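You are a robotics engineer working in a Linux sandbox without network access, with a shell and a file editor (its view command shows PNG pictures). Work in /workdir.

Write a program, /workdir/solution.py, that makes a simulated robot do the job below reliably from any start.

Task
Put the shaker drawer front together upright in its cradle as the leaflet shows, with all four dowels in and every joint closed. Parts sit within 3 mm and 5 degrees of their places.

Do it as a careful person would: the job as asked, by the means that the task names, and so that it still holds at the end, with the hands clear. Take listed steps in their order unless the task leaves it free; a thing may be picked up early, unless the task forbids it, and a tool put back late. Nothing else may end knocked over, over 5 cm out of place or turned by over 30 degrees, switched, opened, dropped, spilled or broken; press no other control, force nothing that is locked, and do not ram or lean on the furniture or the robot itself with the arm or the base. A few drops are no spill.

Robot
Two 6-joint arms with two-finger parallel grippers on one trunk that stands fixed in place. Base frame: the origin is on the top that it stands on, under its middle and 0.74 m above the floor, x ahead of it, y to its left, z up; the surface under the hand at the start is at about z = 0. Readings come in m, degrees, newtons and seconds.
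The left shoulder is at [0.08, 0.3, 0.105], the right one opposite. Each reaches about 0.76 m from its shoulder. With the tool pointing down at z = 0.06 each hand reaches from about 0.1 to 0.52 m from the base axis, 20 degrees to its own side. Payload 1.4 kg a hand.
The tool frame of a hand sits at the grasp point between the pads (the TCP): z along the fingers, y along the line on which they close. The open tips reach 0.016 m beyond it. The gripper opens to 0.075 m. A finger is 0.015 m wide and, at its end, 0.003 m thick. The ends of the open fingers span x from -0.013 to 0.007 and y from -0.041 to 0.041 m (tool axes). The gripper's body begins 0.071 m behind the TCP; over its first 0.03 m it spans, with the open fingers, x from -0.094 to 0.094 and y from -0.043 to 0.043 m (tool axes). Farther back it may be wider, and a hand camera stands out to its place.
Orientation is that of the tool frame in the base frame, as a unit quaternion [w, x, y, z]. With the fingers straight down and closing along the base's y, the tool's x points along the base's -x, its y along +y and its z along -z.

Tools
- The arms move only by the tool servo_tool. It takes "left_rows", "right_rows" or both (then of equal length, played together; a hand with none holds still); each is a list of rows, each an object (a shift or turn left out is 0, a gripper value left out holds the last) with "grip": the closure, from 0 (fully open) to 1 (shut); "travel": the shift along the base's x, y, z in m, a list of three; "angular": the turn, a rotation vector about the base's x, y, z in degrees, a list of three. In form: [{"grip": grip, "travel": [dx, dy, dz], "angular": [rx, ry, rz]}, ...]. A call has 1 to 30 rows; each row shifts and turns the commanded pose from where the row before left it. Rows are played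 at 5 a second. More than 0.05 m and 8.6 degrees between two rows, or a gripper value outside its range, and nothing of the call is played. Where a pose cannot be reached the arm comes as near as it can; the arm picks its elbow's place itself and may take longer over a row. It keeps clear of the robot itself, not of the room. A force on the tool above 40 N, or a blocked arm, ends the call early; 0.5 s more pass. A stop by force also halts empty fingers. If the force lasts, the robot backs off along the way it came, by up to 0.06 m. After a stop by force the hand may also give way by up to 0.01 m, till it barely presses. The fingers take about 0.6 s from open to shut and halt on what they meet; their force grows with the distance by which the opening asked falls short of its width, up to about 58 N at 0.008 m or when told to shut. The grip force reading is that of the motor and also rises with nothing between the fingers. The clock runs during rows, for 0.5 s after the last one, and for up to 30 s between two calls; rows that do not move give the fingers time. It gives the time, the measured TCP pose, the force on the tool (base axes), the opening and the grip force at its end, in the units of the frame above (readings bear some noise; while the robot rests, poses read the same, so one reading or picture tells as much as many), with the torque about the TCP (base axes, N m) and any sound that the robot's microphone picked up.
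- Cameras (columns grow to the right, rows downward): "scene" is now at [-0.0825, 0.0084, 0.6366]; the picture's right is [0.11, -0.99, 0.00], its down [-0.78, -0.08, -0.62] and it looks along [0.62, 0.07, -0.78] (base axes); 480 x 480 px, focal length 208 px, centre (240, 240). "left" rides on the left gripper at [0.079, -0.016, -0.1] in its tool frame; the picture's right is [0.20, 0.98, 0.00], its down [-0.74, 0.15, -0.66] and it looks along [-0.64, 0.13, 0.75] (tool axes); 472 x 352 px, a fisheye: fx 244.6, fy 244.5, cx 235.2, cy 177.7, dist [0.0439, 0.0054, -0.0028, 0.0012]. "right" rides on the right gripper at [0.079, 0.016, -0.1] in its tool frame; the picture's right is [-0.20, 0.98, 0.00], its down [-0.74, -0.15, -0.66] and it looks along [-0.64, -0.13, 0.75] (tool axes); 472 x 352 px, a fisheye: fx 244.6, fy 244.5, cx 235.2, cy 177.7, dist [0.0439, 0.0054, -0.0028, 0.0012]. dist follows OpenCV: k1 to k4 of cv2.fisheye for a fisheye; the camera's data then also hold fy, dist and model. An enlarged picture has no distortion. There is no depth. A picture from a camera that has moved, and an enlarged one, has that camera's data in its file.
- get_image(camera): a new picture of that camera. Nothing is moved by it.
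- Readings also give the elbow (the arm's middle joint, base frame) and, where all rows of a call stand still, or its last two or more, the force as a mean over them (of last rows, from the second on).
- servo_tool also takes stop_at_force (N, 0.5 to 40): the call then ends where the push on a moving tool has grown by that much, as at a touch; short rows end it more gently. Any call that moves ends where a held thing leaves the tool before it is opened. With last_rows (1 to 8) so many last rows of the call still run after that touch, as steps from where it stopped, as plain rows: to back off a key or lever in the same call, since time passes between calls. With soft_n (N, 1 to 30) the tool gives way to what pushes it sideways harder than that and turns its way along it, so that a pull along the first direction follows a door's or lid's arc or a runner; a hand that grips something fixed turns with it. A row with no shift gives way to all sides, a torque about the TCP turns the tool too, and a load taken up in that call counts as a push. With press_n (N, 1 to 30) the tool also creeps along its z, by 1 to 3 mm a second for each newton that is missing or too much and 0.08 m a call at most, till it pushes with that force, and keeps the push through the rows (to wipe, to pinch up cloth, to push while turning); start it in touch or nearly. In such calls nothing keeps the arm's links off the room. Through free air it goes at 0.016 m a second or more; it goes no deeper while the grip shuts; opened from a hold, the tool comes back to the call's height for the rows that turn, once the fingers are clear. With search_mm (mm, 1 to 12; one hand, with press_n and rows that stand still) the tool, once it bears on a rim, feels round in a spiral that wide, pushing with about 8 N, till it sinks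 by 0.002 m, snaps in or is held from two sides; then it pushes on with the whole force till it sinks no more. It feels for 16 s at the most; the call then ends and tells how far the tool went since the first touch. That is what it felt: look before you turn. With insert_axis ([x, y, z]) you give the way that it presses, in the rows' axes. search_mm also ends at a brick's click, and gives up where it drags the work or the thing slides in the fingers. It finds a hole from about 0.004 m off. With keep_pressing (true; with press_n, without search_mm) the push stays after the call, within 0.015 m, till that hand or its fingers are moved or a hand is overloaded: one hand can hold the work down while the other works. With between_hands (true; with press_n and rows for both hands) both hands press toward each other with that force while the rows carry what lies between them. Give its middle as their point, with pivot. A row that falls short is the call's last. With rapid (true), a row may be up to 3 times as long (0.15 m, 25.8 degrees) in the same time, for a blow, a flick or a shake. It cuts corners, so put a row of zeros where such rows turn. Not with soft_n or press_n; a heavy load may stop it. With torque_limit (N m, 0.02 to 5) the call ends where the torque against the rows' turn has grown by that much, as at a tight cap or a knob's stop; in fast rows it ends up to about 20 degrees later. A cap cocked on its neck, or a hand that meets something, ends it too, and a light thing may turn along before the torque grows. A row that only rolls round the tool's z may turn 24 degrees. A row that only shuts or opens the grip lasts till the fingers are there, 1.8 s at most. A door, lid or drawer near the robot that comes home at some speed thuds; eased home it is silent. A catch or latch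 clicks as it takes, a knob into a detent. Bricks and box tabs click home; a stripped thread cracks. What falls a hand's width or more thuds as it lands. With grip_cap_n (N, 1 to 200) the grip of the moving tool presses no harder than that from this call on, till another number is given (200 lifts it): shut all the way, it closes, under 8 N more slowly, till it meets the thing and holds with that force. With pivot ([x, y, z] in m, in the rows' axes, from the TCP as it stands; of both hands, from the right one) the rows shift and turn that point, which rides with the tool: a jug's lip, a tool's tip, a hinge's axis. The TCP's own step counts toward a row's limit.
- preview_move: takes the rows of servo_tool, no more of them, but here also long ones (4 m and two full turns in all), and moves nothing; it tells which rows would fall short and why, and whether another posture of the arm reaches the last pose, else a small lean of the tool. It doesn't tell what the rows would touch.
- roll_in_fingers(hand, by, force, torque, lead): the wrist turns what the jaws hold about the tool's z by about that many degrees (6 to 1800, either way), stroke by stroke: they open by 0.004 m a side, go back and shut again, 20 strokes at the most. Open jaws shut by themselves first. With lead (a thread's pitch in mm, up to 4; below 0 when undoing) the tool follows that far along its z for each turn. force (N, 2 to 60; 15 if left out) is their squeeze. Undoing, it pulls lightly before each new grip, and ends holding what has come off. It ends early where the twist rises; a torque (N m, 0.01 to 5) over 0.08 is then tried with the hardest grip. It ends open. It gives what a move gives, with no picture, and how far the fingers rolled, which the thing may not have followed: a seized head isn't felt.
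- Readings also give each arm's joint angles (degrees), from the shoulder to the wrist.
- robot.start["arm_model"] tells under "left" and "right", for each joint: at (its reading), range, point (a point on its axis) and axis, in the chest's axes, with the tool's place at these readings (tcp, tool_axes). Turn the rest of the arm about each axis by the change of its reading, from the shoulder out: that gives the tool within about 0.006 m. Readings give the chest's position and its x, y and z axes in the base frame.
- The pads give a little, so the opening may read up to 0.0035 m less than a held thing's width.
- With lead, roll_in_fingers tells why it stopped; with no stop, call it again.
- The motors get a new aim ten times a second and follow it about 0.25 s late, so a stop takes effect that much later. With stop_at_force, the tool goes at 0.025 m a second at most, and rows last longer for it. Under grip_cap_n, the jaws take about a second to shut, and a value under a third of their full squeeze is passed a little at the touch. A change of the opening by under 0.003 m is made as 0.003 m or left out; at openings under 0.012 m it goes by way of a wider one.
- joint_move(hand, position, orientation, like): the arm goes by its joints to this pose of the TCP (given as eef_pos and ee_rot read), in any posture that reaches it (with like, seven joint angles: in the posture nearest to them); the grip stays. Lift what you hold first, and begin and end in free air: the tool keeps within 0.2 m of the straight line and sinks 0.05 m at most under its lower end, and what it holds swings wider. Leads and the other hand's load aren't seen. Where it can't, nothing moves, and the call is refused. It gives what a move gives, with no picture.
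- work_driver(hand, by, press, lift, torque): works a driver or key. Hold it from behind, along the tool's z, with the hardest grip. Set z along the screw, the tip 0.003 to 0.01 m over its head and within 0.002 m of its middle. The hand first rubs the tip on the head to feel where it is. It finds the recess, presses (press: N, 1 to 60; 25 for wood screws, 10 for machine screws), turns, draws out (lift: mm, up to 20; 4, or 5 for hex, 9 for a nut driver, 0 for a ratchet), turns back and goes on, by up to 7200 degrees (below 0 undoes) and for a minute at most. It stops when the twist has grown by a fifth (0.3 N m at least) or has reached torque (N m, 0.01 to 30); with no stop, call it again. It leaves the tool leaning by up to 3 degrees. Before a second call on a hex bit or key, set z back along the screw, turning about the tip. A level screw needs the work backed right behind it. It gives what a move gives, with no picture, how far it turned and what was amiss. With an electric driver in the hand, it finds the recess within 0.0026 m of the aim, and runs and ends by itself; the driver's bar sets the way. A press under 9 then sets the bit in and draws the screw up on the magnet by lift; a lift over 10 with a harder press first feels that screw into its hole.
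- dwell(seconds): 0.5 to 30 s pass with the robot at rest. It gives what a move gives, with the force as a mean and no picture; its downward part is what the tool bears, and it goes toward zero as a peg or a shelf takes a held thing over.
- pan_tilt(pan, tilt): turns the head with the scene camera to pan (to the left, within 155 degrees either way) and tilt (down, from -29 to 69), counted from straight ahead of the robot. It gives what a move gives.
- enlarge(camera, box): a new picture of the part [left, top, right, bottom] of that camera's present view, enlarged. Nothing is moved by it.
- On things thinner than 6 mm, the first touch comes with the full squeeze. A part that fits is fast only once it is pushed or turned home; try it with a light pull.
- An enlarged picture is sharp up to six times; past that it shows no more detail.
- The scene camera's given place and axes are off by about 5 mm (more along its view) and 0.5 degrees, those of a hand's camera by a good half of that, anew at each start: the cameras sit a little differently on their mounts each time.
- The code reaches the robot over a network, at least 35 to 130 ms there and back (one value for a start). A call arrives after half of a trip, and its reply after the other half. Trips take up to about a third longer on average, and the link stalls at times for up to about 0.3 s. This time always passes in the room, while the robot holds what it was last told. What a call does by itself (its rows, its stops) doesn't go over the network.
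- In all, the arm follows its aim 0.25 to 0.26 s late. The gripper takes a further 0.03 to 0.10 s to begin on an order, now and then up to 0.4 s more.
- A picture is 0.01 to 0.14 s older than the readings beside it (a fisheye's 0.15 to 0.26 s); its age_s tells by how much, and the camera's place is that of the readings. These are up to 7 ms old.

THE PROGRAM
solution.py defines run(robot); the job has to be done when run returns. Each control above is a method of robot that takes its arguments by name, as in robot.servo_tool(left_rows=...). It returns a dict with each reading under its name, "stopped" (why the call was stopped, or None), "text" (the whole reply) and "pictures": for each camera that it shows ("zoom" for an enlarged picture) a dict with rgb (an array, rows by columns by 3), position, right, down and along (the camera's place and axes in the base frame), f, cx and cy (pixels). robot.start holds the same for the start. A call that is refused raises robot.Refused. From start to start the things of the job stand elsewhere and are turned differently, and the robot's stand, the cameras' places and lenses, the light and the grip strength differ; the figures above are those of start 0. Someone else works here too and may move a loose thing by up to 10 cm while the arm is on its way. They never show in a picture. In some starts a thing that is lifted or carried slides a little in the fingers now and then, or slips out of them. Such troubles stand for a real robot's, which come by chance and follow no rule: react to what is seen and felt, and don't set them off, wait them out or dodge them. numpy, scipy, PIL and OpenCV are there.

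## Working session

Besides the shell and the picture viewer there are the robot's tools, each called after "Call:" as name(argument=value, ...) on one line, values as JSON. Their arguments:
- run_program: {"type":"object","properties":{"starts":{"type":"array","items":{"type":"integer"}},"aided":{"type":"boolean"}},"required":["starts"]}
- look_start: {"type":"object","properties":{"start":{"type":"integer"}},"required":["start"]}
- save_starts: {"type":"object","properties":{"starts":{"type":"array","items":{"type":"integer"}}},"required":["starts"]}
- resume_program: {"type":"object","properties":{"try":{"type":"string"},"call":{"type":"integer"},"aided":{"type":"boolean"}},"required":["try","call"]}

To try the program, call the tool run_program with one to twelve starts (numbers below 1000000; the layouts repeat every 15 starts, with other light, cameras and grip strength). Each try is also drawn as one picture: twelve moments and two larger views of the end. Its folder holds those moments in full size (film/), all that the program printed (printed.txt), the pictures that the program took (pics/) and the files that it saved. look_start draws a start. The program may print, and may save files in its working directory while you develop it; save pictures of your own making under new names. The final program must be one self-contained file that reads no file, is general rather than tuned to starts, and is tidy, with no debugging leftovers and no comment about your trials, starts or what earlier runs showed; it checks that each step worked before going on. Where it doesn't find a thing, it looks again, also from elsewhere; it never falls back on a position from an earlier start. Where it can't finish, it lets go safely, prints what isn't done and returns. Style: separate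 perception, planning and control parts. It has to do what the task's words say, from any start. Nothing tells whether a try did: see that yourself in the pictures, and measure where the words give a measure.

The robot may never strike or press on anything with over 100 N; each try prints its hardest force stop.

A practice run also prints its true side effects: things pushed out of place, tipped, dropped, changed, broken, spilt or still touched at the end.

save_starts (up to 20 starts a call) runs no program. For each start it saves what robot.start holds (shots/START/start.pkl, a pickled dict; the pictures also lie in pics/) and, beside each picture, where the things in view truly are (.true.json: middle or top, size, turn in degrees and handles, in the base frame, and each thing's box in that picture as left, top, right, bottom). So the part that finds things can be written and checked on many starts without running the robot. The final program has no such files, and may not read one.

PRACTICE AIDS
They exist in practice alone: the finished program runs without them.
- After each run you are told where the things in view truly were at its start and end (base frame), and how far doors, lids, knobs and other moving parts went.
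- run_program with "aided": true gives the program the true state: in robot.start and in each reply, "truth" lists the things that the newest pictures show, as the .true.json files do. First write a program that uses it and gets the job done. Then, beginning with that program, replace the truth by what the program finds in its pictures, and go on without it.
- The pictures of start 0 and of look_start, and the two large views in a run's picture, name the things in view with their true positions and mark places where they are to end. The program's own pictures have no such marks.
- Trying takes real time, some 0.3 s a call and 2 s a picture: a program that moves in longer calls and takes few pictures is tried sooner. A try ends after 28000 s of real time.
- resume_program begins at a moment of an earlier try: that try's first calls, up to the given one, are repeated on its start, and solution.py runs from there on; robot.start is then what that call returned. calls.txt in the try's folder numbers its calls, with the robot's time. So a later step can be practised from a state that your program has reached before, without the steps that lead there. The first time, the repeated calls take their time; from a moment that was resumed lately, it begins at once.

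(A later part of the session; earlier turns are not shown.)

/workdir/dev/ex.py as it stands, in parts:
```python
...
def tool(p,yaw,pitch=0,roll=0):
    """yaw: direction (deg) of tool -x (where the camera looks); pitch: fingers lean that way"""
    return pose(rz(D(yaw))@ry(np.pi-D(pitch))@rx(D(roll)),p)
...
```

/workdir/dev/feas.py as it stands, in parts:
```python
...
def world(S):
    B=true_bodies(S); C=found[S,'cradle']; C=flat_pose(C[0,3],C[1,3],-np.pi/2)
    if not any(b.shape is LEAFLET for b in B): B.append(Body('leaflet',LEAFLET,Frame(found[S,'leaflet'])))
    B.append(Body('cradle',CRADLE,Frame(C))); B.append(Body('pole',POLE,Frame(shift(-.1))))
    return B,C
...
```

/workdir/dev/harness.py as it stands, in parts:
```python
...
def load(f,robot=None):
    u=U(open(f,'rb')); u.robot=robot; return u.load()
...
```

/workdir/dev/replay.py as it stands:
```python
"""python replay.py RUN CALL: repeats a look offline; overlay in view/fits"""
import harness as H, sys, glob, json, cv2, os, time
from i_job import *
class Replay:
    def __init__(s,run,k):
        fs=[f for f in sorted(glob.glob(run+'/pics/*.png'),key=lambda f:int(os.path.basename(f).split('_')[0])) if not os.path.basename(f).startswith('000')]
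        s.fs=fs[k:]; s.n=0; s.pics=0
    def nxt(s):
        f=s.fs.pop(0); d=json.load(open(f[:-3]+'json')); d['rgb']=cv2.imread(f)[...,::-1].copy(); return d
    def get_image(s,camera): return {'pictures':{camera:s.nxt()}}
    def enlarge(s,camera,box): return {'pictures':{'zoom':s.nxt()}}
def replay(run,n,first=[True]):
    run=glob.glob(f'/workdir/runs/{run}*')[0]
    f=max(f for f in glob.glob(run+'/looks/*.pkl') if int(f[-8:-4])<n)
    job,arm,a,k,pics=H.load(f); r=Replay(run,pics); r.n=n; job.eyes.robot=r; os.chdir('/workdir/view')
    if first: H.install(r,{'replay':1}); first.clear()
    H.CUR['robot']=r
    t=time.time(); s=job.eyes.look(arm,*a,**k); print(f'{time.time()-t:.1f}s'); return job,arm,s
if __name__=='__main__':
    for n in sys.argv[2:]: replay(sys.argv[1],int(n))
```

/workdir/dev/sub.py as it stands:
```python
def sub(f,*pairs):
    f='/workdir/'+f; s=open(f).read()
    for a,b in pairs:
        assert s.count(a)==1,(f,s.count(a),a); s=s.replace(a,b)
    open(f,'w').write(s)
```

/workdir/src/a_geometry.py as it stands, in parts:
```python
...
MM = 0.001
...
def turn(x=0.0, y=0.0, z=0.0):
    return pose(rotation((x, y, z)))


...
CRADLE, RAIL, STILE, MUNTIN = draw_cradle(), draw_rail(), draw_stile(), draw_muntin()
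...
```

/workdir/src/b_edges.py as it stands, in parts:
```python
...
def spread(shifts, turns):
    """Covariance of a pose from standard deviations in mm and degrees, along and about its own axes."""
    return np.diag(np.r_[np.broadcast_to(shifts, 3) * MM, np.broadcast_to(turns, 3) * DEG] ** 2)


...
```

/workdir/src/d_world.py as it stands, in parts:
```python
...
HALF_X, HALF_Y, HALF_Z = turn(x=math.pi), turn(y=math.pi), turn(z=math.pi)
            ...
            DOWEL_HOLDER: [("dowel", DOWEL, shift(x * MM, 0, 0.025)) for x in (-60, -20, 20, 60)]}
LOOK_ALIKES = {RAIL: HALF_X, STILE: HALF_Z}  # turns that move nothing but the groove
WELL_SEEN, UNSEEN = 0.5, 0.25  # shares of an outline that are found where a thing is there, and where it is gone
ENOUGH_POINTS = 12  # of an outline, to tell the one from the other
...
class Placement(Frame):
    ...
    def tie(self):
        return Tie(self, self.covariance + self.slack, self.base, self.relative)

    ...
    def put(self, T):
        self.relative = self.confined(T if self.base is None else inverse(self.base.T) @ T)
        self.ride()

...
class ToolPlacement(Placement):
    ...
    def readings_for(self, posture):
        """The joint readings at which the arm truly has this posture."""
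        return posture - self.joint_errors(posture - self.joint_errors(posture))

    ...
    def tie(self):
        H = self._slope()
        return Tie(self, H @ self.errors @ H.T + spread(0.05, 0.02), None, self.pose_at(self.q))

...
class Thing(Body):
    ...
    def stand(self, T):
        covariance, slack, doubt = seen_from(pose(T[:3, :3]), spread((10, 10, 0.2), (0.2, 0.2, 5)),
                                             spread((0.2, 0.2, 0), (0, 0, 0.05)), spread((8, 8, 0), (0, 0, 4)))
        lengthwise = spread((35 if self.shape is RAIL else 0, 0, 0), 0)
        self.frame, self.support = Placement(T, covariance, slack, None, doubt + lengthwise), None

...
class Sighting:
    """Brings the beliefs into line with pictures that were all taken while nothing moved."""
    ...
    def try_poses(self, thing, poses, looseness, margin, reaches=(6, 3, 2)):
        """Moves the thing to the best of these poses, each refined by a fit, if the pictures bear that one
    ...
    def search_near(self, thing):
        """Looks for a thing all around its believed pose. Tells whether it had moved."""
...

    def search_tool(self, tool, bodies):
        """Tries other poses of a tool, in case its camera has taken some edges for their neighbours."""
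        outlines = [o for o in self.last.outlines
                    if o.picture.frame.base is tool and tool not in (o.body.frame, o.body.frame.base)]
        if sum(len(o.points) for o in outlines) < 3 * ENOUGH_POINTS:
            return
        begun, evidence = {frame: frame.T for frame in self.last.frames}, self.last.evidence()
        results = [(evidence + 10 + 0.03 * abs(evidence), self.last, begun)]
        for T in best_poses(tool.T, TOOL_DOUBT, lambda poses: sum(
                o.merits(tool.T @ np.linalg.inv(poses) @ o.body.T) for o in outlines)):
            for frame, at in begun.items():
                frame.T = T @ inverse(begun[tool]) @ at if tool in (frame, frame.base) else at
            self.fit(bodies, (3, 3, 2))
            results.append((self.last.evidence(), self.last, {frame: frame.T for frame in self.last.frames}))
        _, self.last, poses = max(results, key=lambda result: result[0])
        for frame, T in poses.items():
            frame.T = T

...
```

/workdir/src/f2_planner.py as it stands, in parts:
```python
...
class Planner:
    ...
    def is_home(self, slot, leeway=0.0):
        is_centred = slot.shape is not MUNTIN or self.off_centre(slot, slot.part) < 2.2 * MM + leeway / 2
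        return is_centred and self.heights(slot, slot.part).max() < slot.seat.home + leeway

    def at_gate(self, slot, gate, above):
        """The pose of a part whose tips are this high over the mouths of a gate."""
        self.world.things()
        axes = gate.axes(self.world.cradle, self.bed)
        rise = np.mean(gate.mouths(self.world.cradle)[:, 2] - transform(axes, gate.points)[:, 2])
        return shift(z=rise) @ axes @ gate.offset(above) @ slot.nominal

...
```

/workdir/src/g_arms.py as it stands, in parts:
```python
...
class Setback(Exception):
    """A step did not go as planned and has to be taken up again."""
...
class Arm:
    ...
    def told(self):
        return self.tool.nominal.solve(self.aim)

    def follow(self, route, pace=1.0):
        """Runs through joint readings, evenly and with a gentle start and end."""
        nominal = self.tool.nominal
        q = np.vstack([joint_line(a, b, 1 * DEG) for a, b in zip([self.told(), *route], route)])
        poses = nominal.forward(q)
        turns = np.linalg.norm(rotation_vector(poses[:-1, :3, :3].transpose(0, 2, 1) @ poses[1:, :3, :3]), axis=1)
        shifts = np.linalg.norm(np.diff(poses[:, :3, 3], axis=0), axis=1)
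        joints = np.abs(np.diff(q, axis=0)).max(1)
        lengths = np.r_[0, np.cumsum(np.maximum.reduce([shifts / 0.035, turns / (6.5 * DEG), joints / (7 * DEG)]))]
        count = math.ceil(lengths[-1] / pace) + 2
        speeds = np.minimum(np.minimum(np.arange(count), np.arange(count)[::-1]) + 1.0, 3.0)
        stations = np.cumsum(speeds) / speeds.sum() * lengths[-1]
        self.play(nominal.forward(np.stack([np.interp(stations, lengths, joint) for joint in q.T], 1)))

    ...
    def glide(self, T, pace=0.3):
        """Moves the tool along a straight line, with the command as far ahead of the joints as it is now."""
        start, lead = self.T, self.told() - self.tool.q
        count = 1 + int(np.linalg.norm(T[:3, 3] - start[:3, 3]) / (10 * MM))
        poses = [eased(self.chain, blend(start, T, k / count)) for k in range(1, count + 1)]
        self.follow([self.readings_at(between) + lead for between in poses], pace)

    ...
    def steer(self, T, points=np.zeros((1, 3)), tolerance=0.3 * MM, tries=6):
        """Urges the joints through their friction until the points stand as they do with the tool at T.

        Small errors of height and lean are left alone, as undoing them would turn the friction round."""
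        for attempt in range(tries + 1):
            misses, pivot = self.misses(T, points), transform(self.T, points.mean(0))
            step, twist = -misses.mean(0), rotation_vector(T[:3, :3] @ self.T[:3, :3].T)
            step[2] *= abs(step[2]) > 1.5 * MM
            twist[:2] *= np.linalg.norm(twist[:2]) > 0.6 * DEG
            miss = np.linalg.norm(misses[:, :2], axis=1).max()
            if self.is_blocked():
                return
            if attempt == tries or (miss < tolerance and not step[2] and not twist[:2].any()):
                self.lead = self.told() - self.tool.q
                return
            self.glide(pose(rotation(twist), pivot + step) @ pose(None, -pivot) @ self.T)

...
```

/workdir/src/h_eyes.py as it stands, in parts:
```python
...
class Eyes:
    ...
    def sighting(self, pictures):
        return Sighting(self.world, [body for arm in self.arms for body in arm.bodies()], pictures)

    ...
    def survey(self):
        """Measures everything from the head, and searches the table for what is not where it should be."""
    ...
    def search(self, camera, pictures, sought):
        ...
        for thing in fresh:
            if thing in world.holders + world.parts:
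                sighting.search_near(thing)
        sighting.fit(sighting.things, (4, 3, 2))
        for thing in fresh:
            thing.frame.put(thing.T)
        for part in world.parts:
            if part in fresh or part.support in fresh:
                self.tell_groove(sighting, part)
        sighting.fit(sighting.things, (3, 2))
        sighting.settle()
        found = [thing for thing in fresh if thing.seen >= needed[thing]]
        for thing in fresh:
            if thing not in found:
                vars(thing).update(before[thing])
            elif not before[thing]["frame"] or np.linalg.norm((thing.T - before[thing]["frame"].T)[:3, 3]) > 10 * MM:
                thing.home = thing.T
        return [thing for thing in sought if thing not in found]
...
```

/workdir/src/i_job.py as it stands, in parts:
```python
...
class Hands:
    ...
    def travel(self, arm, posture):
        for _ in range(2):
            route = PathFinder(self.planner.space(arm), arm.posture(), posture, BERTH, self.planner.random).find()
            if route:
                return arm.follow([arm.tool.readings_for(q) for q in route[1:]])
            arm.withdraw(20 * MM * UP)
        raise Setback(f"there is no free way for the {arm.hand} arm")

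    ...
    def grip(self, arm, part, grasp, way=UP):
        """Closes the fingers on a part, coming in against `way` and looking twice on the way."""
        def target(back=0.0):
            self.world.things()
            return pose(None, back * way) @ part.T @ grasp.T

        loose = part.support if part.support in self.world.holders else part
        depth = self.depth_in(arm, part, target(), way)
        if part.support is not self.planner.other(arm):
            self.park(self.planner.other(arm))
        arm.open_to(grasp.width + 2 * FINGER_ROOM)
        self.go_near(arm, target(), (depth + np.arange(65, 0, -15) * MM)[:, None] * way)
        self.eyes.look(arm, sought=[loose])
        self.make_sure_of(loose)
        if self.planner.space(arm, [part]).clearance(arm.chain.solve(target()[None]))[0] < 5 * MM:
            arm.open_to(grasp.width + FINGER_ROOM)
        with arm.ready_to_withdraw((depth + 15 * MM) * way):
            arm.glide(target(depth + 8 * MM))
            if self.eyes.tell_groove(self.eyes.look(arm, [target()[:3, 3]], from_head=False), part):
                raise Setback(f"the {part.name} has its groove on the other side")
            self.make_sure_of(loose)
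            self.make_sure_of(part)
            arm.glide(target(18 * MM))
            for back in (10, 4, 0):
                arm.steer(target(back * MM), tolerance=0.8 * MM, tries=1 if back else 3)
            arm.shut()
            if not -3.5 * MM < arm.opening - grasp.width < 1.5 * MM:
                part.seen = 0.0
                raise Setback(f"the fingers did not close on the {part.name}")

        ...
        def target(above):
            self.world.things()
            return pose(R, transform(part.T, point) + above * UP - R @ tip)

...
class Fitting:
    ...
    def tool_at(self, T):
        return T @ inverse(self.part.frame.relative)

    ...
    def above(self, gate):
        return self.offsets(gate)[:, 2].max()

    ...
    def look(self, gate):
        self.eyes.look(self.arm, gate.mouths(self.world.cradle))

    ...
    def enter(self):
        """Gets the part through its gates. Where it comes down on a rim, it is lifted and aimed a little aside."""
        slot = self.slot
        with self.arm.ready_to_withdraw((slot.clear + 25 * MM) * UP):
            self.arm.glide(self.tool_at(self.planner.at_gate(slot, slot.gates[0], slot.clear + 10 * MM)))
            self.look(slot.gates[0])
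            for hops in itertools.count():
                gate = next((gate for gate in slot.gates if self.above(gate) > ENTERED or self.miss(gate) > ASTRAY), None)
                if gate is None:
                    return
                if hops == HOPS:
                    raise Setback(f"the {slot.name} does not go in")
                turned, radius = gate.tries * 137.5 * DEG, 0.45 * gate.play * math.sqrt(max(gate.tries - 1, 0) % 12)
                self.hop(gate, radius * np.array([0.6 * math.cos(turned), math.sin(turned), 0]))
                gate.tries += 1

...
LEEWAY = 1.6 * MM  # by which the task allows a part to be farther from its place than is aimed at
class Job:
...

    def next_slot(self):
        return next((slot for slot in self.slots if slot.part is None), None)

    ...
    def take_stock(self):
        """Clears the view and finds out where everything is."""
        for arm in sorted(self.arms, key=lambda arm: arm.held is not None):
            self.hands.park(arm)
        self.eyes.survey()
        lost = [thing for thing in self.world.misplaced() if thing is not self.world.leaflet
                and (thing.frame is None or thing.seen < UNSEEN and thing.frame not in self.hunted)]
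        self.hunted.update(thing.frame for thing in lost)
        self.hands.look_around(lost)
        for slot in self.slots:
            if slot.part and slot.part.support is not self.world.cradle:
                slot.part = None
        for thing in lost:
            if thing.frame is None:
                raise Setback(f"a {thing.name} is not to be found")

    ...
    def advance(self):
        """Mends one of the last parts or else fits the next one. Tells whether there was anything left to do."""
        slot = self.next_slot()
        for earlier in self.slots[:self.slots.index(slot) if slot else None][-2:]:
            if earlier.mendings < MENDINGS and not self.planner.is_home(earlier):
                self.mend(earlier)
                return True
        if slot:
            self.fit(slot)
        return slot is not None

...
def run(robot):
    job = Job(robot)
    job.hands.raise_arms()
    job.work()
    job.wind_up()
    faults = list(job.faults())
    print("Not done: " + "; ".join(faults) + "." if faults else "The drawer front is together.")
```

```bash
cd /workdir && cat src/f_plans.py src/f2_planner.py
```

```text
from e_space import *
# ======================================================================================
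# Planning: the places of the parts
# ======================================================================================

# For each kind of part: the pushes to try while it is held, the push of the fingertips afterwards, both in N,
# the x of the points that are pressed, and the greatest height over its seat at which it counts as home.
Seat = collections.namedtuple("Seat", "pushes press points home")
SEATS = {RAIL: Seat((3, 7, 12), 28, (-150 * MM, 150 * MM), 1.2 * MM),
         STILE: Seat((3, 7, 12, 18), 20, (-16 * MM,), 1.2 * MM),
         MUNTIN: Seat((3, 7, 12), 15, (0.0,), 1.2 * MM),
         PANEL: Seat((3, 7, 12), 15, (0.0,), 1.5 * MM),
         DOWEL: Seat((13, 19, 26), 32, (0.0,), 0.0)}


def about_point(point, T):
    return pose(None, point) @ T @ pose(None, -point)


def ends_of(shape):
    """Points near the two ends of a part, in its own axes."""
    return np.array([[e * shape.high[0] * 0.85, 0, 0] for e in SIDES])


class Gate:
    """A place where a part on its way down has to enter what takes it, from no more than `play` mm off.

    `aims` lists each slot whose part takes it (None for the cradle) with the x and z of the mouth, in mm.
    The part gets there `height` mm above its seat, `aside` mm along x and tilted by `tilt` degrees about y.
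    With a `pivot`, it comes down by turning about a point that many mm along x from the mouth."""

    def __init__(self, aims, height, play, aside=0.0, tilt=0.0, pivot=math.inf, depth=5.0):
        self.takers = [slot for slot, _, _ in aims]
        self.points = np.array([(x, 0, CRADLE_FLOOR + z) for _, x, z in aims]) * MM
        self.height, self.play, self.aside, self.depth = height * MM, play * MM, aside * MM, depth * MM
        self.tilt, self.pivot, self.tries = tilt * DEG, pivot * MM, 0

    def offset(self, above):
        """What takes the part from its seat to where its tips are this high over the mouths, in the cradle's axes."""
        tilted = about_point(self.points[0], turn(y=self.tilt + above / self.pivot))
        return shift(z=above) @ tilted @ shift(self.aside, 0, self.height)

    def mouths(self, cradle):
        """Where the mouths truly are."""
        return np.array([transform(slot.assembly() if slot else cradle.T, point)
                         for slot, point in zip(self.takers, self.points)])

    def axes(self, cradle, bed):
        """The cradle's axes, moved in the level to fit the true mouths and the bottom rail `bed`."""
        found = transform(inverse(cradle.T), self.mouths(cradle))
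        span = found[-1] - found[0] if len(found) > 1 else (inverse(cradle.T) @ bed.assembly())[:3, 0]
        return cradle.T @ flat_pose(*found.mean(0)[:2], math.atan2(span[1], span[0])) @ shift(*-self.points.mean(0)[:2])


class Slot:
    """The place of one part, in the cradle's axes, and the gates through which it has to be aimed on its way.

    The part is clear of everything `clear` mm above the first gate. The last gate, or else `footing`,
    tells where its seat truly is."""

    def __init__(self, name, shape, x, z, gates, clear=0.0, attitude=np.eye(4), footing=None):
        self.name, self.shape, self.gates, self.clear, self.seat = name, shape, gates, clear * MM, SEATS[shape]
        self.footing = footing or gates[-1]
        self.nominal = shift(x * MM, 0, (CRADLE_FLOOR + z) * MM) @ attitude
        self.part, self.mendings = None, 0

    def assembly(self):
        """The cradle's axes as the part that sits here carries them."""
        return self.part.T @ inverse(self.nominal)


def panel_gates(e, muntin, stile):
    """A panel goes in one corner at a time: first into the muntin's groove, then into the stile's."""
    return [Gate([(muntin, e * 11, 140)], 99, 0.6, aside=e * 1.5, tilt=-e * 7.5, depth=7),
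            Gate([(stile, e * 149, 140)], 99, 0.6, tilt=-e * 3.0, pivot=-e * 137)]


def assembly_steps():
    """The slots in the order of the leaflet."""
    names = {-1: "first", 1: "second"}
    bed = Slot("bottom rail", RAIL, 0, 25, [Gate([(None, e * 180, 22) for e in SIDES], 22, 2.5)])
    lower = {e: Slot(f"{names[e]} lower dowel", DOWEL, e * 165, 50, [Gate([(bed, e * 165, 50)], 19, 1.5)])
             for e in SIDES}
    stiles = {e: Slot(f"{names[e]} stile", STILE, e * 165, 95, [Gate([(lower[e], e * 165, 69)], 19, 1.5)], 8,
                      attitude=HALF_Z if e > 0 else np.eye(4)) for e in SIDES}
    muntin = Slot("muntin", MUNTIN, 0, 95, [Gate([(bed, 0, 50)], 8, 1.2)])
    panels = [Slot(f"{names[e]} panel", PANEL, e * 80, 94.05, panel_gates(e, muntin, stiles[e]), 8,
                   footing=Gate([(bed, e * 80, 50)], 9, 0.6)) for e in SIDES]
    upper = {e: Slot(f"{names[e]} upper dowel", DOWEL, e * 165, 140, [Gate([(stiles[e], e * 165, 140)], 19, 1.5)], 8)
             for e in SIDES}
    top = Slot("top rail", RAIL, 0, 165, [Gate([(upper[e], e * 165, 159) for e in SIDES], 19, 1.5)], attitude=HALF_X)
    return [bed, *lower.values(), *stiles.values(), muntin, *panels, *upper.values(), top]


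# ======================================================================================
# Planning: grasps
# ======================================================================================

FLIPS = np.array([np.eye(4), HALF_X, HALF_Y, HALF_Z])
SYMMETRIES = {RAIL: FLIPS[[0, 3]], STILE: FLIPS[:2], MUNTIN: FLIPS, PANEL: FLIPS,
              DOWEL: np.array([turn(z=a * DEG) @ flip for flip in FLIPS[:2] for a in range(0, 360, 10)])}
FULL_OPENING = 75 * MM
FINGER_ROOM = 16 * MM  # by which the fingers open wider than what they take
PICK_LIFT = 26 * MM
BACK_OFF = 70 * MM  # of a hand from a part that the other hand holds
TIP_EDGES = np.array([[3.0, 0, 10.6], [-8.0, 0, 10.6]]) * MM  # the middles of the edges of the shut fingers' end
STIFFNESS = np.array([80.0, 80.0, 80.0, 10.0, 10.0, 10.0])  # of the joints, in N m a radian


class Grasp:
    """A pose of the tool on a part, the width that it holds, and how unwelcome it is."""

    def __init__(self, T, width, cost=0.0):
        self.T, self.width, self.cost = T, width, cost

    def on(self, flip):
        """The same grasp on the part turned over in a way that leaves it looking the same."""
        return Grasp(flip @ self.T, self.width, self.cost)


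def pinches(attitude, points, width, tilts, set_back=(0,), cost=0.0):
    """Grasps from above that close along y, at points (x, z) of the part turned into this attitude."""
    return [Grasp(attitude @ shift(x * MM, 0, z * MM) @ turn(y=math.pi - tilt * DEG) @ shift(z=-back * MM), width * MM,
                  cost + (x / 60) ** 2 + min(((tilt - 15) / 30) ** 2, 2.0 + (tilt - 15) / 60) + 0.4 * back)
            for (x, z), tilt, back in itertools.product(points, range(*tilts, 5), set_back)]


def grasps_of(shape):
    quarter, upright = turn(z=math.pi / 2), np.eye(4)
    along_rail = range(-100, 101, 20)
    if shape is RAIL:
        grasps = [g for flip in FLIPS[:2] for g in pinches(flip, [(x, 6) for x in along_rail], 19, (-20, 70))]
        grasps += [g for e in SIDES for g in pinches(turn(x=e * math.pi / 2), [(x, 4) for x in along_rail[1::2]], 50,
                                                     (-10, 45), cost=3.0)]
    elif shape is STILE:
        grasps = [g for flip in FLIPS[[0, 3]] for g in pinches(flip @ quarter, [(0, 30)], 50, (-20, 135), (0, 4))
                  + pinches(flip, [(0, 30)], 19, (-20, 135), cost=0.5)]
    elif shape is MUNTIN:
        grasps = (pinches(quarter, [(0, 30)], 40, (-20, 135), (0, 4))
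                  + pinches(upright, [(0, 30)], 19, (-20, 135), cost=0.5))
    elif shape is PANEL:
        grasps = pinches(upright, list(itertools.product(range(-56, 57, 14), (42, 30, 18, 6))), 5.8, (-30, 115))
    else:
        grasps = pinches(upright, [(0, 15.5)], 9.5, (-20, 135), (0, 7))
    centres, radii = tool_spheres(0.0, np.array([0.079, 0.0, -0.1]))
    behind = radii > 0.01
    gaps = Obstacles([Body("part", shape, Frame(np.eye(4)))]).gaps(
        placed(np.array([g.T for g in grasps]), centres[behind]), radii[behind])
    return [grasp for grasp, gap in zip(grasps, gaps) if gap > 4 * MM]


GRASPS = {shape: grasps_of(shape) for shape in SYMMETRIES}


def strain(margins, gaps=NOTICED):
    """How unwelcome postures are that come this near to the joints' limits and to other things."""
    cost = (np.maximum(14 * DEG - margins, 0) / (6 * DEG)) ** 2 + (np.maximum(12 * MM - gaps, 0) / (8 * MM)) ** 2
    return np.where((margins > 2 * DEG) & (gaps > 1 * MM), cost, np.inf)


def reach_costs(chain, camera, obstacles, shape, poses, grasps):
    """For each grasp: the least strain of holding the part in all these poses, and the turn of the part, among
    those that leave it looking the same, for which that holds. Without obstacles, only the joints count."""
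    flips = SYMMETRIES[shape]
    q = chain.solve(np.array(poses)[:, None, None] @ flips[:, None] @ np.array([grasp.T for grasp in grasps]))
    margins = chain.margin(q).min(0)
    gaps, widths = np.full(margins.shape, NOTICED), np.array([grasp.width for grasp in grasps])
    for width in set(widths) if obstacles else ():
        chosen = (margins > 2 * DEG) & (widths == width)
        if chosen.any():
            space = Space(chain, tool_spheres(width + FINGER_ROOM, camera), obstacles)
            gaps[chosen] = np.min([space.clearance(postures[chosen]) for postures in q], axis=0)
    costs = strain(margins, gaps) + 0.1 * (q[0, ..., 4] ** 2 + q[0, ..., 5] ** 2)
    return costs.min(0), flips[costs.argmin(0)]


def eased(chain, T, room=0.5 * DEG):
    """The tool pose T, leaned out from the shoulder as far as the joints need it."""
    out = unit((T[:3, 3] - chain.base) * [1, 1, 0])
    poses = np.array([about_point(T[:3, 3], pose(rotation(np.cross(out, UP) * a * DEG))) @ T for a in range(0, 60, 2)])
    return poses[np.argmax(np.minimum(chain.margin(chain.solve(poses)), room))]
from f_plans import *
# ======================================================================================
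# Planning: which arm takes which part how
# ======================================================================================

HAND_OVER = 2.5  # the costs of these detours, in the terms of `strain`
SLIDING = 2.0
STOPPING_SHORT = {45 * MM: 2.5, 70 * MM: 6.0, 90 * MM: 10.0}  # letting a part go this high up in its grooves
SLIDE_LIMITS = (38 * MM, 23 * DEG)  # how far from its own place a holder may be left
MEETING_SPACE = np.array([[0.12, -0.12, 0.16], [0.36, 0.12, 0.36]])


class Planner:
    """Weighs the ways in which the two arms can get a part from where it is to its slot."""

    def __init__(self, world, arms, bed):
        self.world, self.arms, self.bed = world, arms, bed
        self.fixtures = [Body("pole", POLE, Frame(shift(-0.1)))]
        self.random, self.whim = np.random.default_rng(0), 0.0

    def vary(self, costs):
        """With some whim, a plan that has failed is not made again in just the same way."""
        return costs + self.whim * self.random.random(np.shape(costs))

    def free_arms(self):
        return [arm for arm in self.arms if arm.held is None]

    def other(self, arm):
        return self.arms[1 - self.arms.index(arm)]

    def obstacles(self, arm, without=(), other_arm=True):
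        bodies = [thing for thing in self.world.things() if thing is not arm.held and thing not in without]
        bodies += self.other(arm).bodies()[0 if other_arm else -1:]
        return Obstacles(bodies + self.fixtures, self.world.table)

    def space(self, arm, without=()):
        return Space(arm.chain, arm.spheres(), self.obstacles(arm, without))

    def seat(self, slot):
        self.world.things()
        return slot.footing.axes(self.world.cradle, self.bed) @ slot.nominal

    def heights(self, slot, part):
        """How high the two ends of a part are above its seat."""
        seat, ends = self.seat(slot), ends_of(part.shape)
        return (transform(part.T, ends) - transform(seat, ends))[:, 2]

    def off_centre(self, slot, part):
        return abs((inverse(self.seat(slot)) @ part.T)[0, 3])

    def is_home(self, slot, leeway=0.0):
        is_centred = slot.shape is not MUNTIN or self.off_centre(slot, slot.part) < 2.2 * MM + leeway / 2
        return is_centred and self.heights(slot, slot.part).max() < slot.seat.home + leeway

    def at_gate(self, slot, gate, above):
        """The pose of a part whose tips are this high over the mouths of a gate."""
        self.world.things()
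        axes = gate.axes(self.world.cradle, self.bed)
        rise = np.mean(gate.mouths(self.world.cradle)[:, 2] - transform(axes, gate.points)[:, 2])
        return shift(z=rise) @ axes @ gate.offset(above) @ slot.nominal

    def holding_costs(self, arm, shape, poses, grasps, without=()):
        obstacles = self.obstacles(arm, without, False)
        return reach_costs(arm.chain, arm.camera.relative[:3, 3], obstacles, shape, poses, grasps)

    def pick_costs(self, arm, part, grasps):
        return self.holding_costs(arm, part.shape, [part.T, shift(z=PICK_LIFT) @ part.T], grasps, [part])

    def place_costs(self, arm, slot, grasps):
        first, last = slot.gates[0], slot.gates[-1]
        way_in = [self.at_gate(slot, first, slot.clear + 6 * MM), self.at_gate(slot, last, 0.0)]
        carried_parts = [other.held for other in self.arms]
        costs, flips = self.holding_costs(arm, slot.shape, [self.seat(slot)] + way_in, grasps, carried_parts)
        for height, extra in STOPPING_SHORT.items():
            if height < last.height and extra < costs.min() + 3:
                poses = [shift(z=height) @ self.seat(slot)] + way_in
                short, short_flips = self.holding_costs(arm, slot.shape, poses, grasps, carried_parts)
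                is_better = short + extra < costs
                costs[is_better], flips[is_better] = short[is_better] + extra, short_flips[is_better]
        return costs + [grasp.cost for grasp in grasps], flips

    def prospects(self, slot):
        """For each arm: the cost of placing with each grasp, and that of doing so after handing over."""
        direct = {arm: self.place_costs(arm, slot, GRASPS[slot.shape])[0] for arm in self.arms}
        return {arm: (direct[arm], HAND_OVER + min(direct[self.other(arm)].min(), HAND_OVER + direct[arm].min()))
                for arm in self.arms}

    @staticmethod
    def onward(prospect, grasps):
        direct, detour = prospect
        return np.minimum(direct, detour + 0.3 * np.array([grasp.cost for grasp in grasps]))

    def loose_parts(self, shape):
        return [part for part in self.world.parts
                if part.shape is shape and part.frame and part.support in [None] + self.world.holders]

    def pick(self, slot, prospects):
        """The cost, the arm, the part and the grasp of the best way to begin; None if there is none."""
        grasps, options = GRASPS[slot.shape], []
        for arm, part in itertools.product(self.arms, self.loose_parts(slot.shape)):
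            costs, flips = self.pick_costs(arm, part, grasps)
            costs = self.vary(costs + self.onward(prospects[arm], grasps)) + 5 * (part.seen < UNSEEN)
            best = costs.argmin()
            if np.isfinite(costs[best]):
                options.append((costs[best], arm, part, grasps[best].on(flips[best])))
        return min(options, key=lambda option: option[0], default=None)

    def repick(self, part, goal, without=()):
        """The arm and the grasp for moving a part from where it stands to a pose nearby; None if there is none."""
        grasps, options = GRASPS[part.shape], []
        poses = [part.T, goal, shift(z=PICK_LIFT / 2) @ part.T]
        for arm in self.free_arms():
            costs, flips = self.holding_costs(arm, part.shape, poses, grasps, [part, *without])
            costs = self.vary(costs + [grasp.cost for grasp in grasps])
            best = costs.argmin()
            if np.isfinite(costs[best]):
                options.append((costs[best], arm, grasps[best].on(flips[best])))
        return min(options, key=lambda option: option[0])[1:] if options else None

    def pressing(self, point, force):
        """The arm, the tool's axes and the point of its shut fingers for pressing down on a point; None if there is none."""
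        tilts, yaws = (a.ravel() * DEG for a in np.meshgrid(np.r_[-55:-5:5, 10:60:5], np.arange(0, 360, 10)))
        poses = np.tile(np.eye(4), (len(tilts), 1, 1))
        poses[:, :3, :3] = about(2, yaws) @ about(1, math.pi - tilts)
        tips = TIP_EDGES[(poses[:, 2, 0] > 0).astype(int)]
        poses[:, :3, 3] = point - np.einsum("nij,nj->ni", poses[:, :3, :3], tips)
        options = []
        for arm in self.free_arms():
            q = arm.chain.solve(np.array([shift(z=above * MM) @ poses for above in (0, 20)]))
            centres, radii = tool_spheres(0.0, arm.camera.relative[:3, 3])
            behind = centres[:, 2] < -5 * MM
            gaps = Space(arm.chain, (centres[behind], radii[behind]), self.obstacles(arm, (), False)).clearance(q[0])
            costs = self.vary(strain(arm.chain.margin(q).min(0), gaps) + (tilts / (30 * DEG)) ** 2 + q[0, :, 4] ** 2)
            for i in np.flatnonzero(np.isfinite(costs)):
                urged = q[0, i] + arm.chain.force_torques(q[0, i], -force * UP, tips[i]) / STIFFNESS
                options.append((costs[i] + strain(arm.chain.margin(urged) + 3 * DEG), arm, poses[i, :3, :3], tips[i]))
        best = min(options, key=lambda option: option[0], default=[math.inf])
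        return best[1:] if np.isfinite(best[0]) else None

    def lookout(self, arm, spot):
        """A posture, high over the table, in which the hand's camera looks at a spot; None if there is none."""
        q = self.random.uniform(arm.chain.low + 8 * DEG, arm.chain.high - 8 * DEG, (20000, 6))
        tools = arm.chain.forward(q)
        cameras = tools @ arm.camera.relative
        misses = np.linalg.norm(cameras[:, :3, 3] + 0.35 * cameras[:, :3, 2] - spot, axis=1) + 0.1 * cameras[:, 2, 2]
        q = q[np.argsort(misses + (arm.chain.margin(q) < 5 * DEG) + (tools[:, 2, 3] < 0.2))[:40]]
        return next(iter(q[self.space(arm).clearance(q) > 30 * MM]), None)

    def resting_place(self, arm):
        """A pose of the tool in which its load lies low, just over a free part of the table; None if there is none."""
        poses = arm.chain.forward(self.random.uniform(arm.chain.low, arm.chain.high, (40000, 6)))
        heights = placed(poses, transform(arm.held.frame.relative, arm.held.shape.corners))[..., 2]
        poses[:, 2, 3] += 3 * MM - heights.min(1)
        q = arm.chain.solve(poses)
        is_unfit = (arm.chain.margin(q) < 8 * DEG) | (poses[:, 0, 3] < 0.1) | (poses[:, 2, 2] > -0.5)
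        chosen = np.argsort(np.ptp(heights, axis=1) + is_unfit)[:600]
        space = self.space(arm)
        is_free = space.clearance(q[chosen]) > 1 * MM
        space.obstacles.table = None
        return next(iter(poses[chosen[is_free & (space.clearance(q[chosen]) > 30 * MM)]]), None)

    def better_place(self, holder, prospects):
        """Where near its home a holder lets its parts be taken best, one for each of the prospects.

        None if no place is worth the sliding."""
        parts = self.world.contents(holder)
        grasps = GRASPS[parts[0].shape]
        onward = [{arm: self.onward(prospect[arm], grasps) for arm in self.arms} for prospect in prospects]

        def cost_at(T):
            costs = np.full((len(parts), len(onward)), 30.0)
            for (row, part), arm in itertools.product(enumerate(parts), self.arms):
                at = T @ part.frame.relative
                picking = reach_costs(arm.chain, None, None, part.shape, [at, shift(z=PICK_LIFT) @ at], grasps)[0]
                costs[row] = np.minimum(costs[row], [(picking + rest[arm]).min() for rest in onward])
            return min(costs[order, range(len(order))].sum() for order in itertools.permutations(range(len(parts))))

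        reach, swing = SLIDE_LIMITS
        others = Obstacles([thing for thing in self.world.things() if thing is not holder and thing not in parts]
                           + [arm.bodies()[-1] for arm in self.arms])
        rim, options = holder.shape.skin(0.015), [(cost_at(holder.T) - SLIDING, None)]
        shifts = [(0, 0)] + [share * reach * np.array([math.cos(a), math.sin(a)])
                             for share in (0.5, 1.0) for a in np.arange(0, 360, 30) * DEG]
        for (x, y), yaw in itertools.product(shifts, np.linspace(-swing, swing, 7)):
            T = shift(x, y) @ holder.home @ turn(z=yaw)
            gaps = others.gaps(placed(np.array([blend(holder.T, T, share) for share in (0, 0.5, 1)]), rim), 0.0)
            if gaps[1:].min() > min(gaps[0], 12 * MM):
                options.append((cost_at(T) + 0.4 * (math.hypot(x, y) / reach) ** 2 + 0.4 * (yaw / swing) ** 2, T))
        return min(options, key=lambda option: option[0])[1]

    def meeting(self, giver, costs):
        """A posture in which the giver can hand its part over, and the grasp, cheap by `costs`, to take it with."""
        taker, part = self.other(giver), giver.held
        options = self._second_grasps(giver, costs)
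        poses = np.tile(np.eye(4), (20000, 1, 1))
        poses[:, :3, :3] = Rotation.random(len(poses), random_state=0).as_matrix()
        poses[:, :3, 3] = self.random.uniform(*MEETING_SPACE, (len(poses), 3))
        poses = poses @ inverse(part.frame.relative)
        backs = np.array([shift(z=-back) for back in (0, BACK_OFF, 1.5 * BACK_OFF)])
        giving = giver.chain.solve(poses @ backs[:2, None])
        chosen = np.flatnonzero(giver.chain.margin(giving).min(0) > 10 * DEG)
        chosen = chosen[Space(giver.chain, giver.spheres(), self.obstacles(giver, (), False)).clearance(giving[0, chosen])
                        > 30 * MM]
        if not options or not len(chosen):
            return None
        giving, poses = giving[:, chosen], poses[chosen]
        targets = (poses @ part.frame.relative)[:, None] @ np.array([grasp.T for grasp in options])
        taking = taker.chain.solve(targets @ backs[:, None, None])
        total = (strain(taker.chain.margin(taking).min(0)) + [grasp.cost for grasp in options]
                 + (strain(giver.chain.margin(giving).min(0)) + poses[:, 2, 2] + 5 * poses[:, 2, 3])[:, None]
                 + targets[..., 2, 2])
        bodies = [thing for thing in self.world.things() if thing is not part] + self.fixtures + giver.bodies()[-1:]
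        spheres = tool_spheres(FULL_OPENING, taker.camera.relative[:3, 3])
        for row, column in zip(*np.unravel_index(np.argsort(total, axis=None)[:300], total.shape)):
            obstacles = Obstacles(bodies + link_bodies(giver.chain, giving[0, row]), self.world.table)
            if np.isfinite(total[row, column]) and Space(taker.chain, spheres, obstacles).clearance(
                    taking[:, row, column]).min() > 25 * MM:
                return giving[0, row], options[column]
        return None

    def _second_grasps(self, giver, costs):
        """Grasps, with their costs, for which the giver's fingers leave room."""
        part = giver.held
        grasps = [Grasp(flip @ grasp.T, grasp.width, cost) for cost, grasp in zip(costs, GRASPS[part.shape])
                  if cost < costs.min() + 6 for flip in SYMMETRIES[part.shape]]
        grasps = [grasps[i] for i in self.random.permutation(len(grasps))[:1200]]
        if not grasps:
            return []
        gripper = Obstacles(gripper_bodies(Frame(np.eye(4)), giver.opening + FINGER_ROOM))
        centres, radii = tool_spheres(grasps[0].width + FINGER_ROOM, self.other(giver).camera.relative[:3, 3])
        poses = part.frame.relative @ np.array([grasp.T for grasp in grasps])
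        apart = [poses] + [moved for back in (BACK_OFF / 2, BACK_OFF) for moved in (poses @ shift(z=-back), shift(z=back) @ poses)]
        gaps = np.min([gripper.gaps(placed(moved, centres), radii) for moved in apart], axis=0)
        for grasp, crowding in zip(grasps, strain(np.inf, gaps / 2)):
            grasp.cost += crowding
        return sorted((grasp for grasp in grasps if np.isfinite(grasp.cost)), key=lambda grasp: grasp.cost)[:60]
```

```bash
cd /workdir && PYTHONPATH=dev:$PYTHONPATH python - <<'E'
from sub import sub
sub('src/g_arms.py',
("""    def follow(self, route, pace=1.0):""",
'''    def note_lead(self):
        """Notes how far the command is ahead of the joints now that the tool is in free air."""
        self.lead = self.told() - self.tool.q

    def follow(self, route, pace=1.0):'''),
("""                self.lead = self.told() - self.tool.q
                return
            self.glide""","""                return self.note_lead()
            self.glide"""))
sub('src/i_job.py',
("""                return arm.follow([arm.tool.readings_for(q) for q in route[1:]])
""","""                arm.follow([arm.tool.readings_for(q) for q in route[1:]])
                return arm.note_lead()
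"""),
("""            if self.eyes.tell_groove(self.eyes.look(arm, [target()[:3, 3]], from_head=False), part):
                raise Setback(f"the {part.name} has its groove on the other side")""",
"""            if self.eyes.look(arm, [target()[:3, 3]], from_head=False).tell_side(part):
                raise Setback(f"the {part.name} is another way round than it seemed")"""),
("""            self.arm.glide(self.tool_at(self.planner.at_gate(slot, slot.gates[0], slot.clear + 10 * MM)))
            self.look(slot.gates[0])""",
"""            for above in np.linspace(self.above(slot.gates[0]), slot.clear + 10 * MM, 4)[1:]:
                self.arm.glide(self.tool_at(self.planner.at_gate(slot, slot.gates[0], above)))
            self.look(slot.gates[0])"""),
("""        for slot in self.slots:
            if slot.part is None:
                yield f"the {slot.name} is not in"
            elif slot.part.seen < UNSEEN:
                yield f"the {slot.name} does not show in its place"
            elif not self.planner.is_home(slot, LEEWAY):""",
"""        for slot in self.slots:
            if slot.part is None:
                yield f"the {slot.name} is not in"
            elif slot.part.seen < UNSEEN:
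                yield f"the {slot.name} does not show in its place"
            elif slot in self.filled_slots() and not self.planner.is_home(slot, LEEWAY):"""),
("""    def next_slot(self):""",
'''    def filled_slots(self):
        """The slots up to the first empty one."""
        return list(itertools.takewhile(lambda slot: slot.part, self.slots))

    def next_slot(self):'''),
("self.slots[:self.slots.index(slot) if slot else None][-2:]","self.filled_slots()[-2:]"))
sub('src/h_eyes.py',
("                self.tell_groove(sighting, part)\n","                sighting.tell_side(part)\n"),
('''    @staticmethod
    def tell_groove(sighting, part):
        """Checks on which side of a loose part its groove is. Tells whether that is not the side believed so far."""
        if part.shape not in LOOK_ALIKES or isinstance(part.frame, Seating):
            return False
        return sighting.try_poses(part, [part.T @ LOOK_ALIKES[part.shape]], spread(0.5, 0.5), 12, (2, 2))

''',''))
sub('src/d_world.py',
("""LOOK_ALIKES = {RAIL: HALF_X, STILE: HALF_Z}  # turns that move nothing but the groove
""","""ROLLS = {RAIL: turn(x=math.pi / 2), STILE: turn(z=math.pi / 2), MUNTIN: turn(z=math.pi / 2)}  # onto the next side
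"""),
('''    def search_tool(self, tool, bodies):''',
'''    def tell_side(self, part):
        """Checks which way round its length a loose part is. Tells whether that is not as believed so far."""
        if part.shape not in ROLLS or isinstance(part.frame, Seating):
            return False
        rolls = [np.linalg.matrix_power(ROLLS[part.shape], quarters) for quarters in (2, 1, 3)]
        if part.support:
            return part.shape is not MUNTIN and self.try_poses(part, [part.T @ rolls[0]], spread(0.5, 0.5), 12, (2, 2))
        believed, eye, results = part.frame, self.pictures[0].frame.T[:3, 3], []
        for T in [believed.T @ roll for roll in [np.eye(4)] + rolls]:
            T[:3, 3] += (T[:3, 3] - eye) * (np.abs(T[2, :3]) @ part.shape.high - T[2, 3]) / (T[2, 3] - eye[2])
            part.stand(T)
            self.search_near(part)
            fit = Fit([(picture, [part]) for picture in self.pictures], self.scene, [part.frame.tie()]).run((3, 2))
            results.append((fit.evidence(), part.frame))
        evidence, frame = max(results[1:], key=lambda result: result[0])
        is_better = evidence > results[0][0] + 12 + 0.05 * abs(evidence)
        part.frame = frame if is_better else believed
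        part.frame.put(part.T)
        return is_better

    def search_tool(self, tool, bodies):'''))
E
grep -n "LOOK_ALIKES\|tell_groove" src/*.py dev/*.py; sed -n '/^RAIL = /,/^DOWEL = /p' src/a_geometry.py
```

```text
dev/t_survey.py:18:        if part.shape in LOOK_ALIKES: ev.append(np.array(W.try_poses(part,[part.T,part.T@LOOK_ALIKES[part.shape][0]],[p],[],(2,2))))
```

```bash
cd /workdir && cat > dev/sides.py <<'E'
"""replays the first survey and every grip look at a loose rail, and prints the evidence of the sides"""
import os; os.environ['OMP_NUM_THREADS']='1'; os.environ['OPENBLAS_NUM_THREADS']='1'
import harness as H, sys, glob, time, re
from i_job import *
from replay import Replay
EV=[]; ev=Fit.evidence; ts=Sighting.tell_side; sn=Sighting.search_near; DEPTH=[0]
def evidence(s):
    r=ev(s)
    if not DEPTH[0]: EV.append(round(r))
    return r
def search_near(s,t):
    DEPTH[0]+=1; r=sn(s,t); DEPTH[0]-=1; return r
def tell_side(s,p):
    EV.clear(); t=time.time(); r=ts(s,p)
    if p.support is None: print('   side',p.name,r,EV,'->',p.T[:3,3]/MM,'up',p.T[2,:3],f'{time.time()-t:.1f}s')
    return r
Fit.evidence=evidence; Sighting.tell_side=tell_side; Sighting.search_near=search_near
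for run in sys.argv[1:]:
    run='/workdir/runs/'+run; print(run,flush=True)
    fs=sorted(glob.glob(run+'/looks/*.pkl'))
    for i,f in enumerate(fs):
        job,arm,a,k,pics=H.load(f)
        if i==0:
            job.eyes.robot=Replay(run,pics); job.eyes.survey(); print('  survey',[f'{t.name}:{t.seen:.2f}' for t in job.world.parts[:2]],[t.name for t in job.world.everything if not t.frame])
        elif arm and k.get('from_head') is False:
            near=[p for p in job.world.parts if p.frame and p.support is None and np.linalg.norm(p.T[:3,3]-a[0][0])<.12]
            if near:
                job.eyes.robot=Replay(run,pics); print('  look',f[-8:-4]); job.eyes.look(arm,*a,**k).tell_side(near[0])
E
export PYTHONPATH=dev:$PYTHONPATH; (python dev/sides.py 025_start45 025_start52 025_start48 024_start31 024_start33 024_start37 > /tmp/a.txt 2>&1 & python dev/sides.py 025_start49 025_start51 025_start54 024_start32 024_start38 024_start40 > /tmp/b.txt 2>&1; wait); cat /tmp/a.txt /tmp/b.txt
```

```text
/workdir/runs/025_start45
   side rail True [69, 57, 333, 260] -> [ 251.  -200.9   25.6] up [ 0. -0. -1.] 2.4s
   side rail False [578, 303, -55, -7] -> [221.4 311.8  25. ] up [-0. -0.  1.] 2.4s
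  survey ['rail:0.98', 'rail:0.96'] []
  look 0019
   side rail False [457, 290, -41, -35] -> [223.2 310.7  25.1] up [-0. -0.  1.] 2.5s
  look 0820
   side rail False [74, 74, -272, -94] -> [ 263.6 -202.9   10.1] up [ 0. -1. -0.] 3.5s
  look 0851
   side rail True [62, 61, -143, 110] -> [ 264.5 -192.6   26.2] up [ 0.  0. -1.] 3.2s
  look 0878
   side rail False [116, 120, -206, 24] -> [ 281.6 -211.9   10.4] up [ 0. -1. -0.] 2.9s
  look 0911
   side rail True [-34, 15, -253, 67] -> [ 285.5 -177.6   26.2] up [ 0.  0. -1.] 3.4s
  look 0935
   side rail False [77, 1, 12, -179] -> [ 299.9 -181.7    8.7] up [0. 1. 0.] 3.5s
  look 0966
   side rail False [107, 106, -4, -203] -> [ 312.5 -196.7    8.2] up [0. 1. 0.] 3.4s
  look 0995
   side rail False [74, 71, -86, -103] -> [ 284.7 -201.2    9.1] up [0. 1. 0.] 3.0s
  look 1017
   side rail False [206, 206, -336, 14] -> [ 284.3 -203.3   10.2] up [ 0. -1. -0.] 2.3s
/workdir/runs/025_start52
   side rail True [77, 217, 63, 4] -> [ 220.5 -463.8   25.1] up [ 0.  0. -1.] 2.0s
   side rail False [680, 355, 80, -33] -> [127.6   7.9  24.9] up [ 0. -0.  1.] 2.6s
  survey ['rail:0.96', 'rail:0.98'] []
  look 0016
   side rail False [478, 251, 3, 21] -> [125.5   9.1  25. ] up [ 0. -0.  1.] 1.9s
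  look 0041
   side rail False [469, 238, 10, -22] -> [214.2 -20.1  24.9] up [ 0. -0.  1.] 1.9s
  look 0849
   side rail False [192, 54, 24, 11] -> [ 220.1 -463.3   25.2] up [ 0. -0. -1.] 1.8s
/workdir/runs/025_start48
   side rail False [764, 393, -3, -39] -> [146.6 -87.4  25. ] up [-0. -0.  1.] 2.9s
   side rail True [-1, 22, 18, 18] -> [ 106.7 -567.9   25. ] up [-0. -0. -1.] 1.3s
  survey ['rail:0.99', 'rail:0.94'] []
  look 0017
   side rail False [528, 296, -42, -18] -> [145.7 -88.   25. ] up [-0. -0.  1.] 2.5s
  look 0802
   side rail False [313, 83, -65, -69] -> [ 108.3 -561.6   25.1] up [ 0.  0. -1.] 2.7s
/workdir/runs/024_start31
   side rail False [395, 301, -15, 35] -> [292.2 387.7  25. ] up [0. 0. 1.] 2.4s
   side rail True [44, 263, -23, 39] -> [ 169.8 -180.7   25.5] up [ 0. -0. -1.] 2.2s
  survey ['rail:0.98', 'rail:0.89'] []
  look 0016
   side rail False [475, 291, -68, -36] -> [292.  388.3  25.1] up [0. 0. 1.] 2.4s
  look 0831
   side rail False [312, 91, 39, -73] -> [ 170.3 -179.7   25.1] up [ 0.  0. -1.] 2.6s
/workdir/runs/024_start33
   side rail False [598, 355, -46, -1] -> [141.7 -80.9  25. ] up [-0. -0.  1.] 2.6s
   side rail False [4, 9, 9, 9] -> [  99.  -548.9   25. ] up [ 0. -0.  1.] 1.1s
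  survey ['rail:0.98', 'rail:0.35'] []
  look 0017
   side rail True [82, 240, -34, -16] -> [  98.7 -557.3   25.1] up [-0. -0. -1.] 2.3s
  look 0034
   side rail False [574, 316, -32, -89] -> [141.7 -82.5  25.1] up [ 0. -0.  1.] 2.1s
  look 0911
   side rail False [309, 89, -26, -45] -> [  99.2 -558.2   25.1] up [ 0.  0. -1.] 2.4s
/workdir/runs/024_start37
   side rail True [70, 210, 83, 11] -> [ 218.6 -461.2   25. ] up [ 0.  0. -1.] 2.0s
   side rail False [673, 354, 75, -30] -> [124.6  10.4  25. ] up [ 0. -0.  1.] 2.5s
  survey ['rail:0.96', 'rail:0.98'] []
  look 0016
   side rail False [494, 270, -26, -58] -> [124.   11.5  24.9] up [ 0. -0.  1.] 2.5s
/workdir/runs/025_start49
   side rail False [504, 301, -70, -21] -> [271.2 305.5  25. ] up [-0. -0.  1.] 2.6s
   side rail True [52, 237, 79, 11] -> [ 148.5 -200.    25.1] up [ 0.  0. -1.] 1.8s
  survey ['rail:0.99', 'rail:0.96'] []
  look 0016
   side rail False [418, 256, -18, 32] -> [271.9 304.9  25.1] up [-0.  0.  1.] 2.3s
  look 0745
   side rail False [319, 110, -69, -61] -> [ 150.2 -200.    25.3] up [ 0.  0. -1.] 2.7s
/workdir/runs/025_start51
   side rail False [580, 302, 20, -49] -> [309.9 325.5  25. ] up [-0. -0.  1.] 2.7s
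   side rail True [220, 297, 79, 3] -> [ 201.7 -258.9   25.5] up [ 0.  0. -1.] 2.8s
  survey ['rail:0.95', 'rail:0.89'] []
  look 0016
   side rail False [479, 276, -4, -25] -> [310.4 326.   25.1] up [0. 0. 1.] 2.4s
  look 0071
   side rail False [58, 7, 32, 7] -> [ 203.4 -258.7   25.3] up [ 0.  0. -1.] 1.1s
  look 0576
   side rail False [111, 18, 8, 8] -> [ 203.7 -258.7   25.3] up [ 0.  0. -1.] 1.3s
  look 0640
   side rail False [6, 6, 7, 7] -> [ 203.6 -258.8   25.3] up [ 0.  0. -1.] 0.5s
  look 0741
   side rail False [298, 103, 27, 27] -> [ 203.6 -258.8   25.3] up [ 0.  0. -1.] 2.6s
/workdir/runs/025_start54
   side rail False [437, 337, -13, -31] -> [222.8 348.6  25. ] up [-0.  0.  1.] 2.7s
   side rail True [100, 338, 4, -13] -> [ 178.2 -105.9   25.6] up [ 0. -0. -1.] 2.5s
  survey ['rail:0.99', 'rail:0.95'] []
  look 0016
   side rail False [408, 261, 14, -23] -> [222.  347.7  25.1] up [0. 0. 1.] 2.5s
  look 0814
   side rail False [323, 110, 24, 24] -> [ 179.  -106.    25.3] up [ 0.  0. -1.] 2.6s
/workdir/runs/024_start32
   side rail False [528, 305, 36, -14] -> [204.1 390.7  25. ] up [-0. -0.  1.] 2.2s
   side rail True [52, 263, 79, 16] -> [ 164.4 -179.    25.3] up [ 0. -0. -1.] 2.6s
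  survey ['rail:0.99', 'rail:0.90'] []
  look 0016
   side rail False [386, 219, -25, -3] -> [206.  391.8  25.2] up [0. 0. 1.] 2.4s
  look 0077
   side rail False [119, 72, 16, -20] -> [ 165.7 -178.    24.9] up [ 0. -0. -1.] 1.3s
  look 0813
   side rail False [313, 88, 30, 30] -> [ 165.9 -178.1   25.1] up [ 0. -0. -1.] 2.9s
/workdir/runs/024_start38
   side rail False [415, 310, -55, 86] -> [291.7 405.9  25.1] up [-0. -0.  1.] 2.3s
   side rail True [31, 197, 18, 13] -> [ 157.8 -244.5   25.3] up [ 0. -0. -1.] 2.4s
  survey ['rail:1.00', 'rail:0.81'] []
  look 0016
   side rail False [441, 262, 50, 5] -> [291.9 405.5  25.2] up [-0.  0.  1.] 2.7s
  look 0782
   side rail False [315, 99, 53, 53] -> [ 158.4 -244.1   25.1] up [ 0.  0. -1.] 2.4s
/workdir/runs/024_start40
   side rail True [91, 335, 86, 0] -> [ 188.3 -140.4   25.2] up [ 0. -0. -1.] 3.1s
   side rail False [445, 342, 80, -13] -> [249.2 324.2  25. ] up [-0.  0.  1.] 2.8s
  survey ['rail:0.95', 'rail:0.98'] []
  look 0016
   side rail False [439, 264, -7, 46] -> [250.3 323.7  25.1] up [-0.  0.  1.] 1.6s
  look 0846
   side rail False [355, 128, 21, 21] -> [ 189.9 -140.4   25. ] up [ 0.  0. -1.] 2.6s
```

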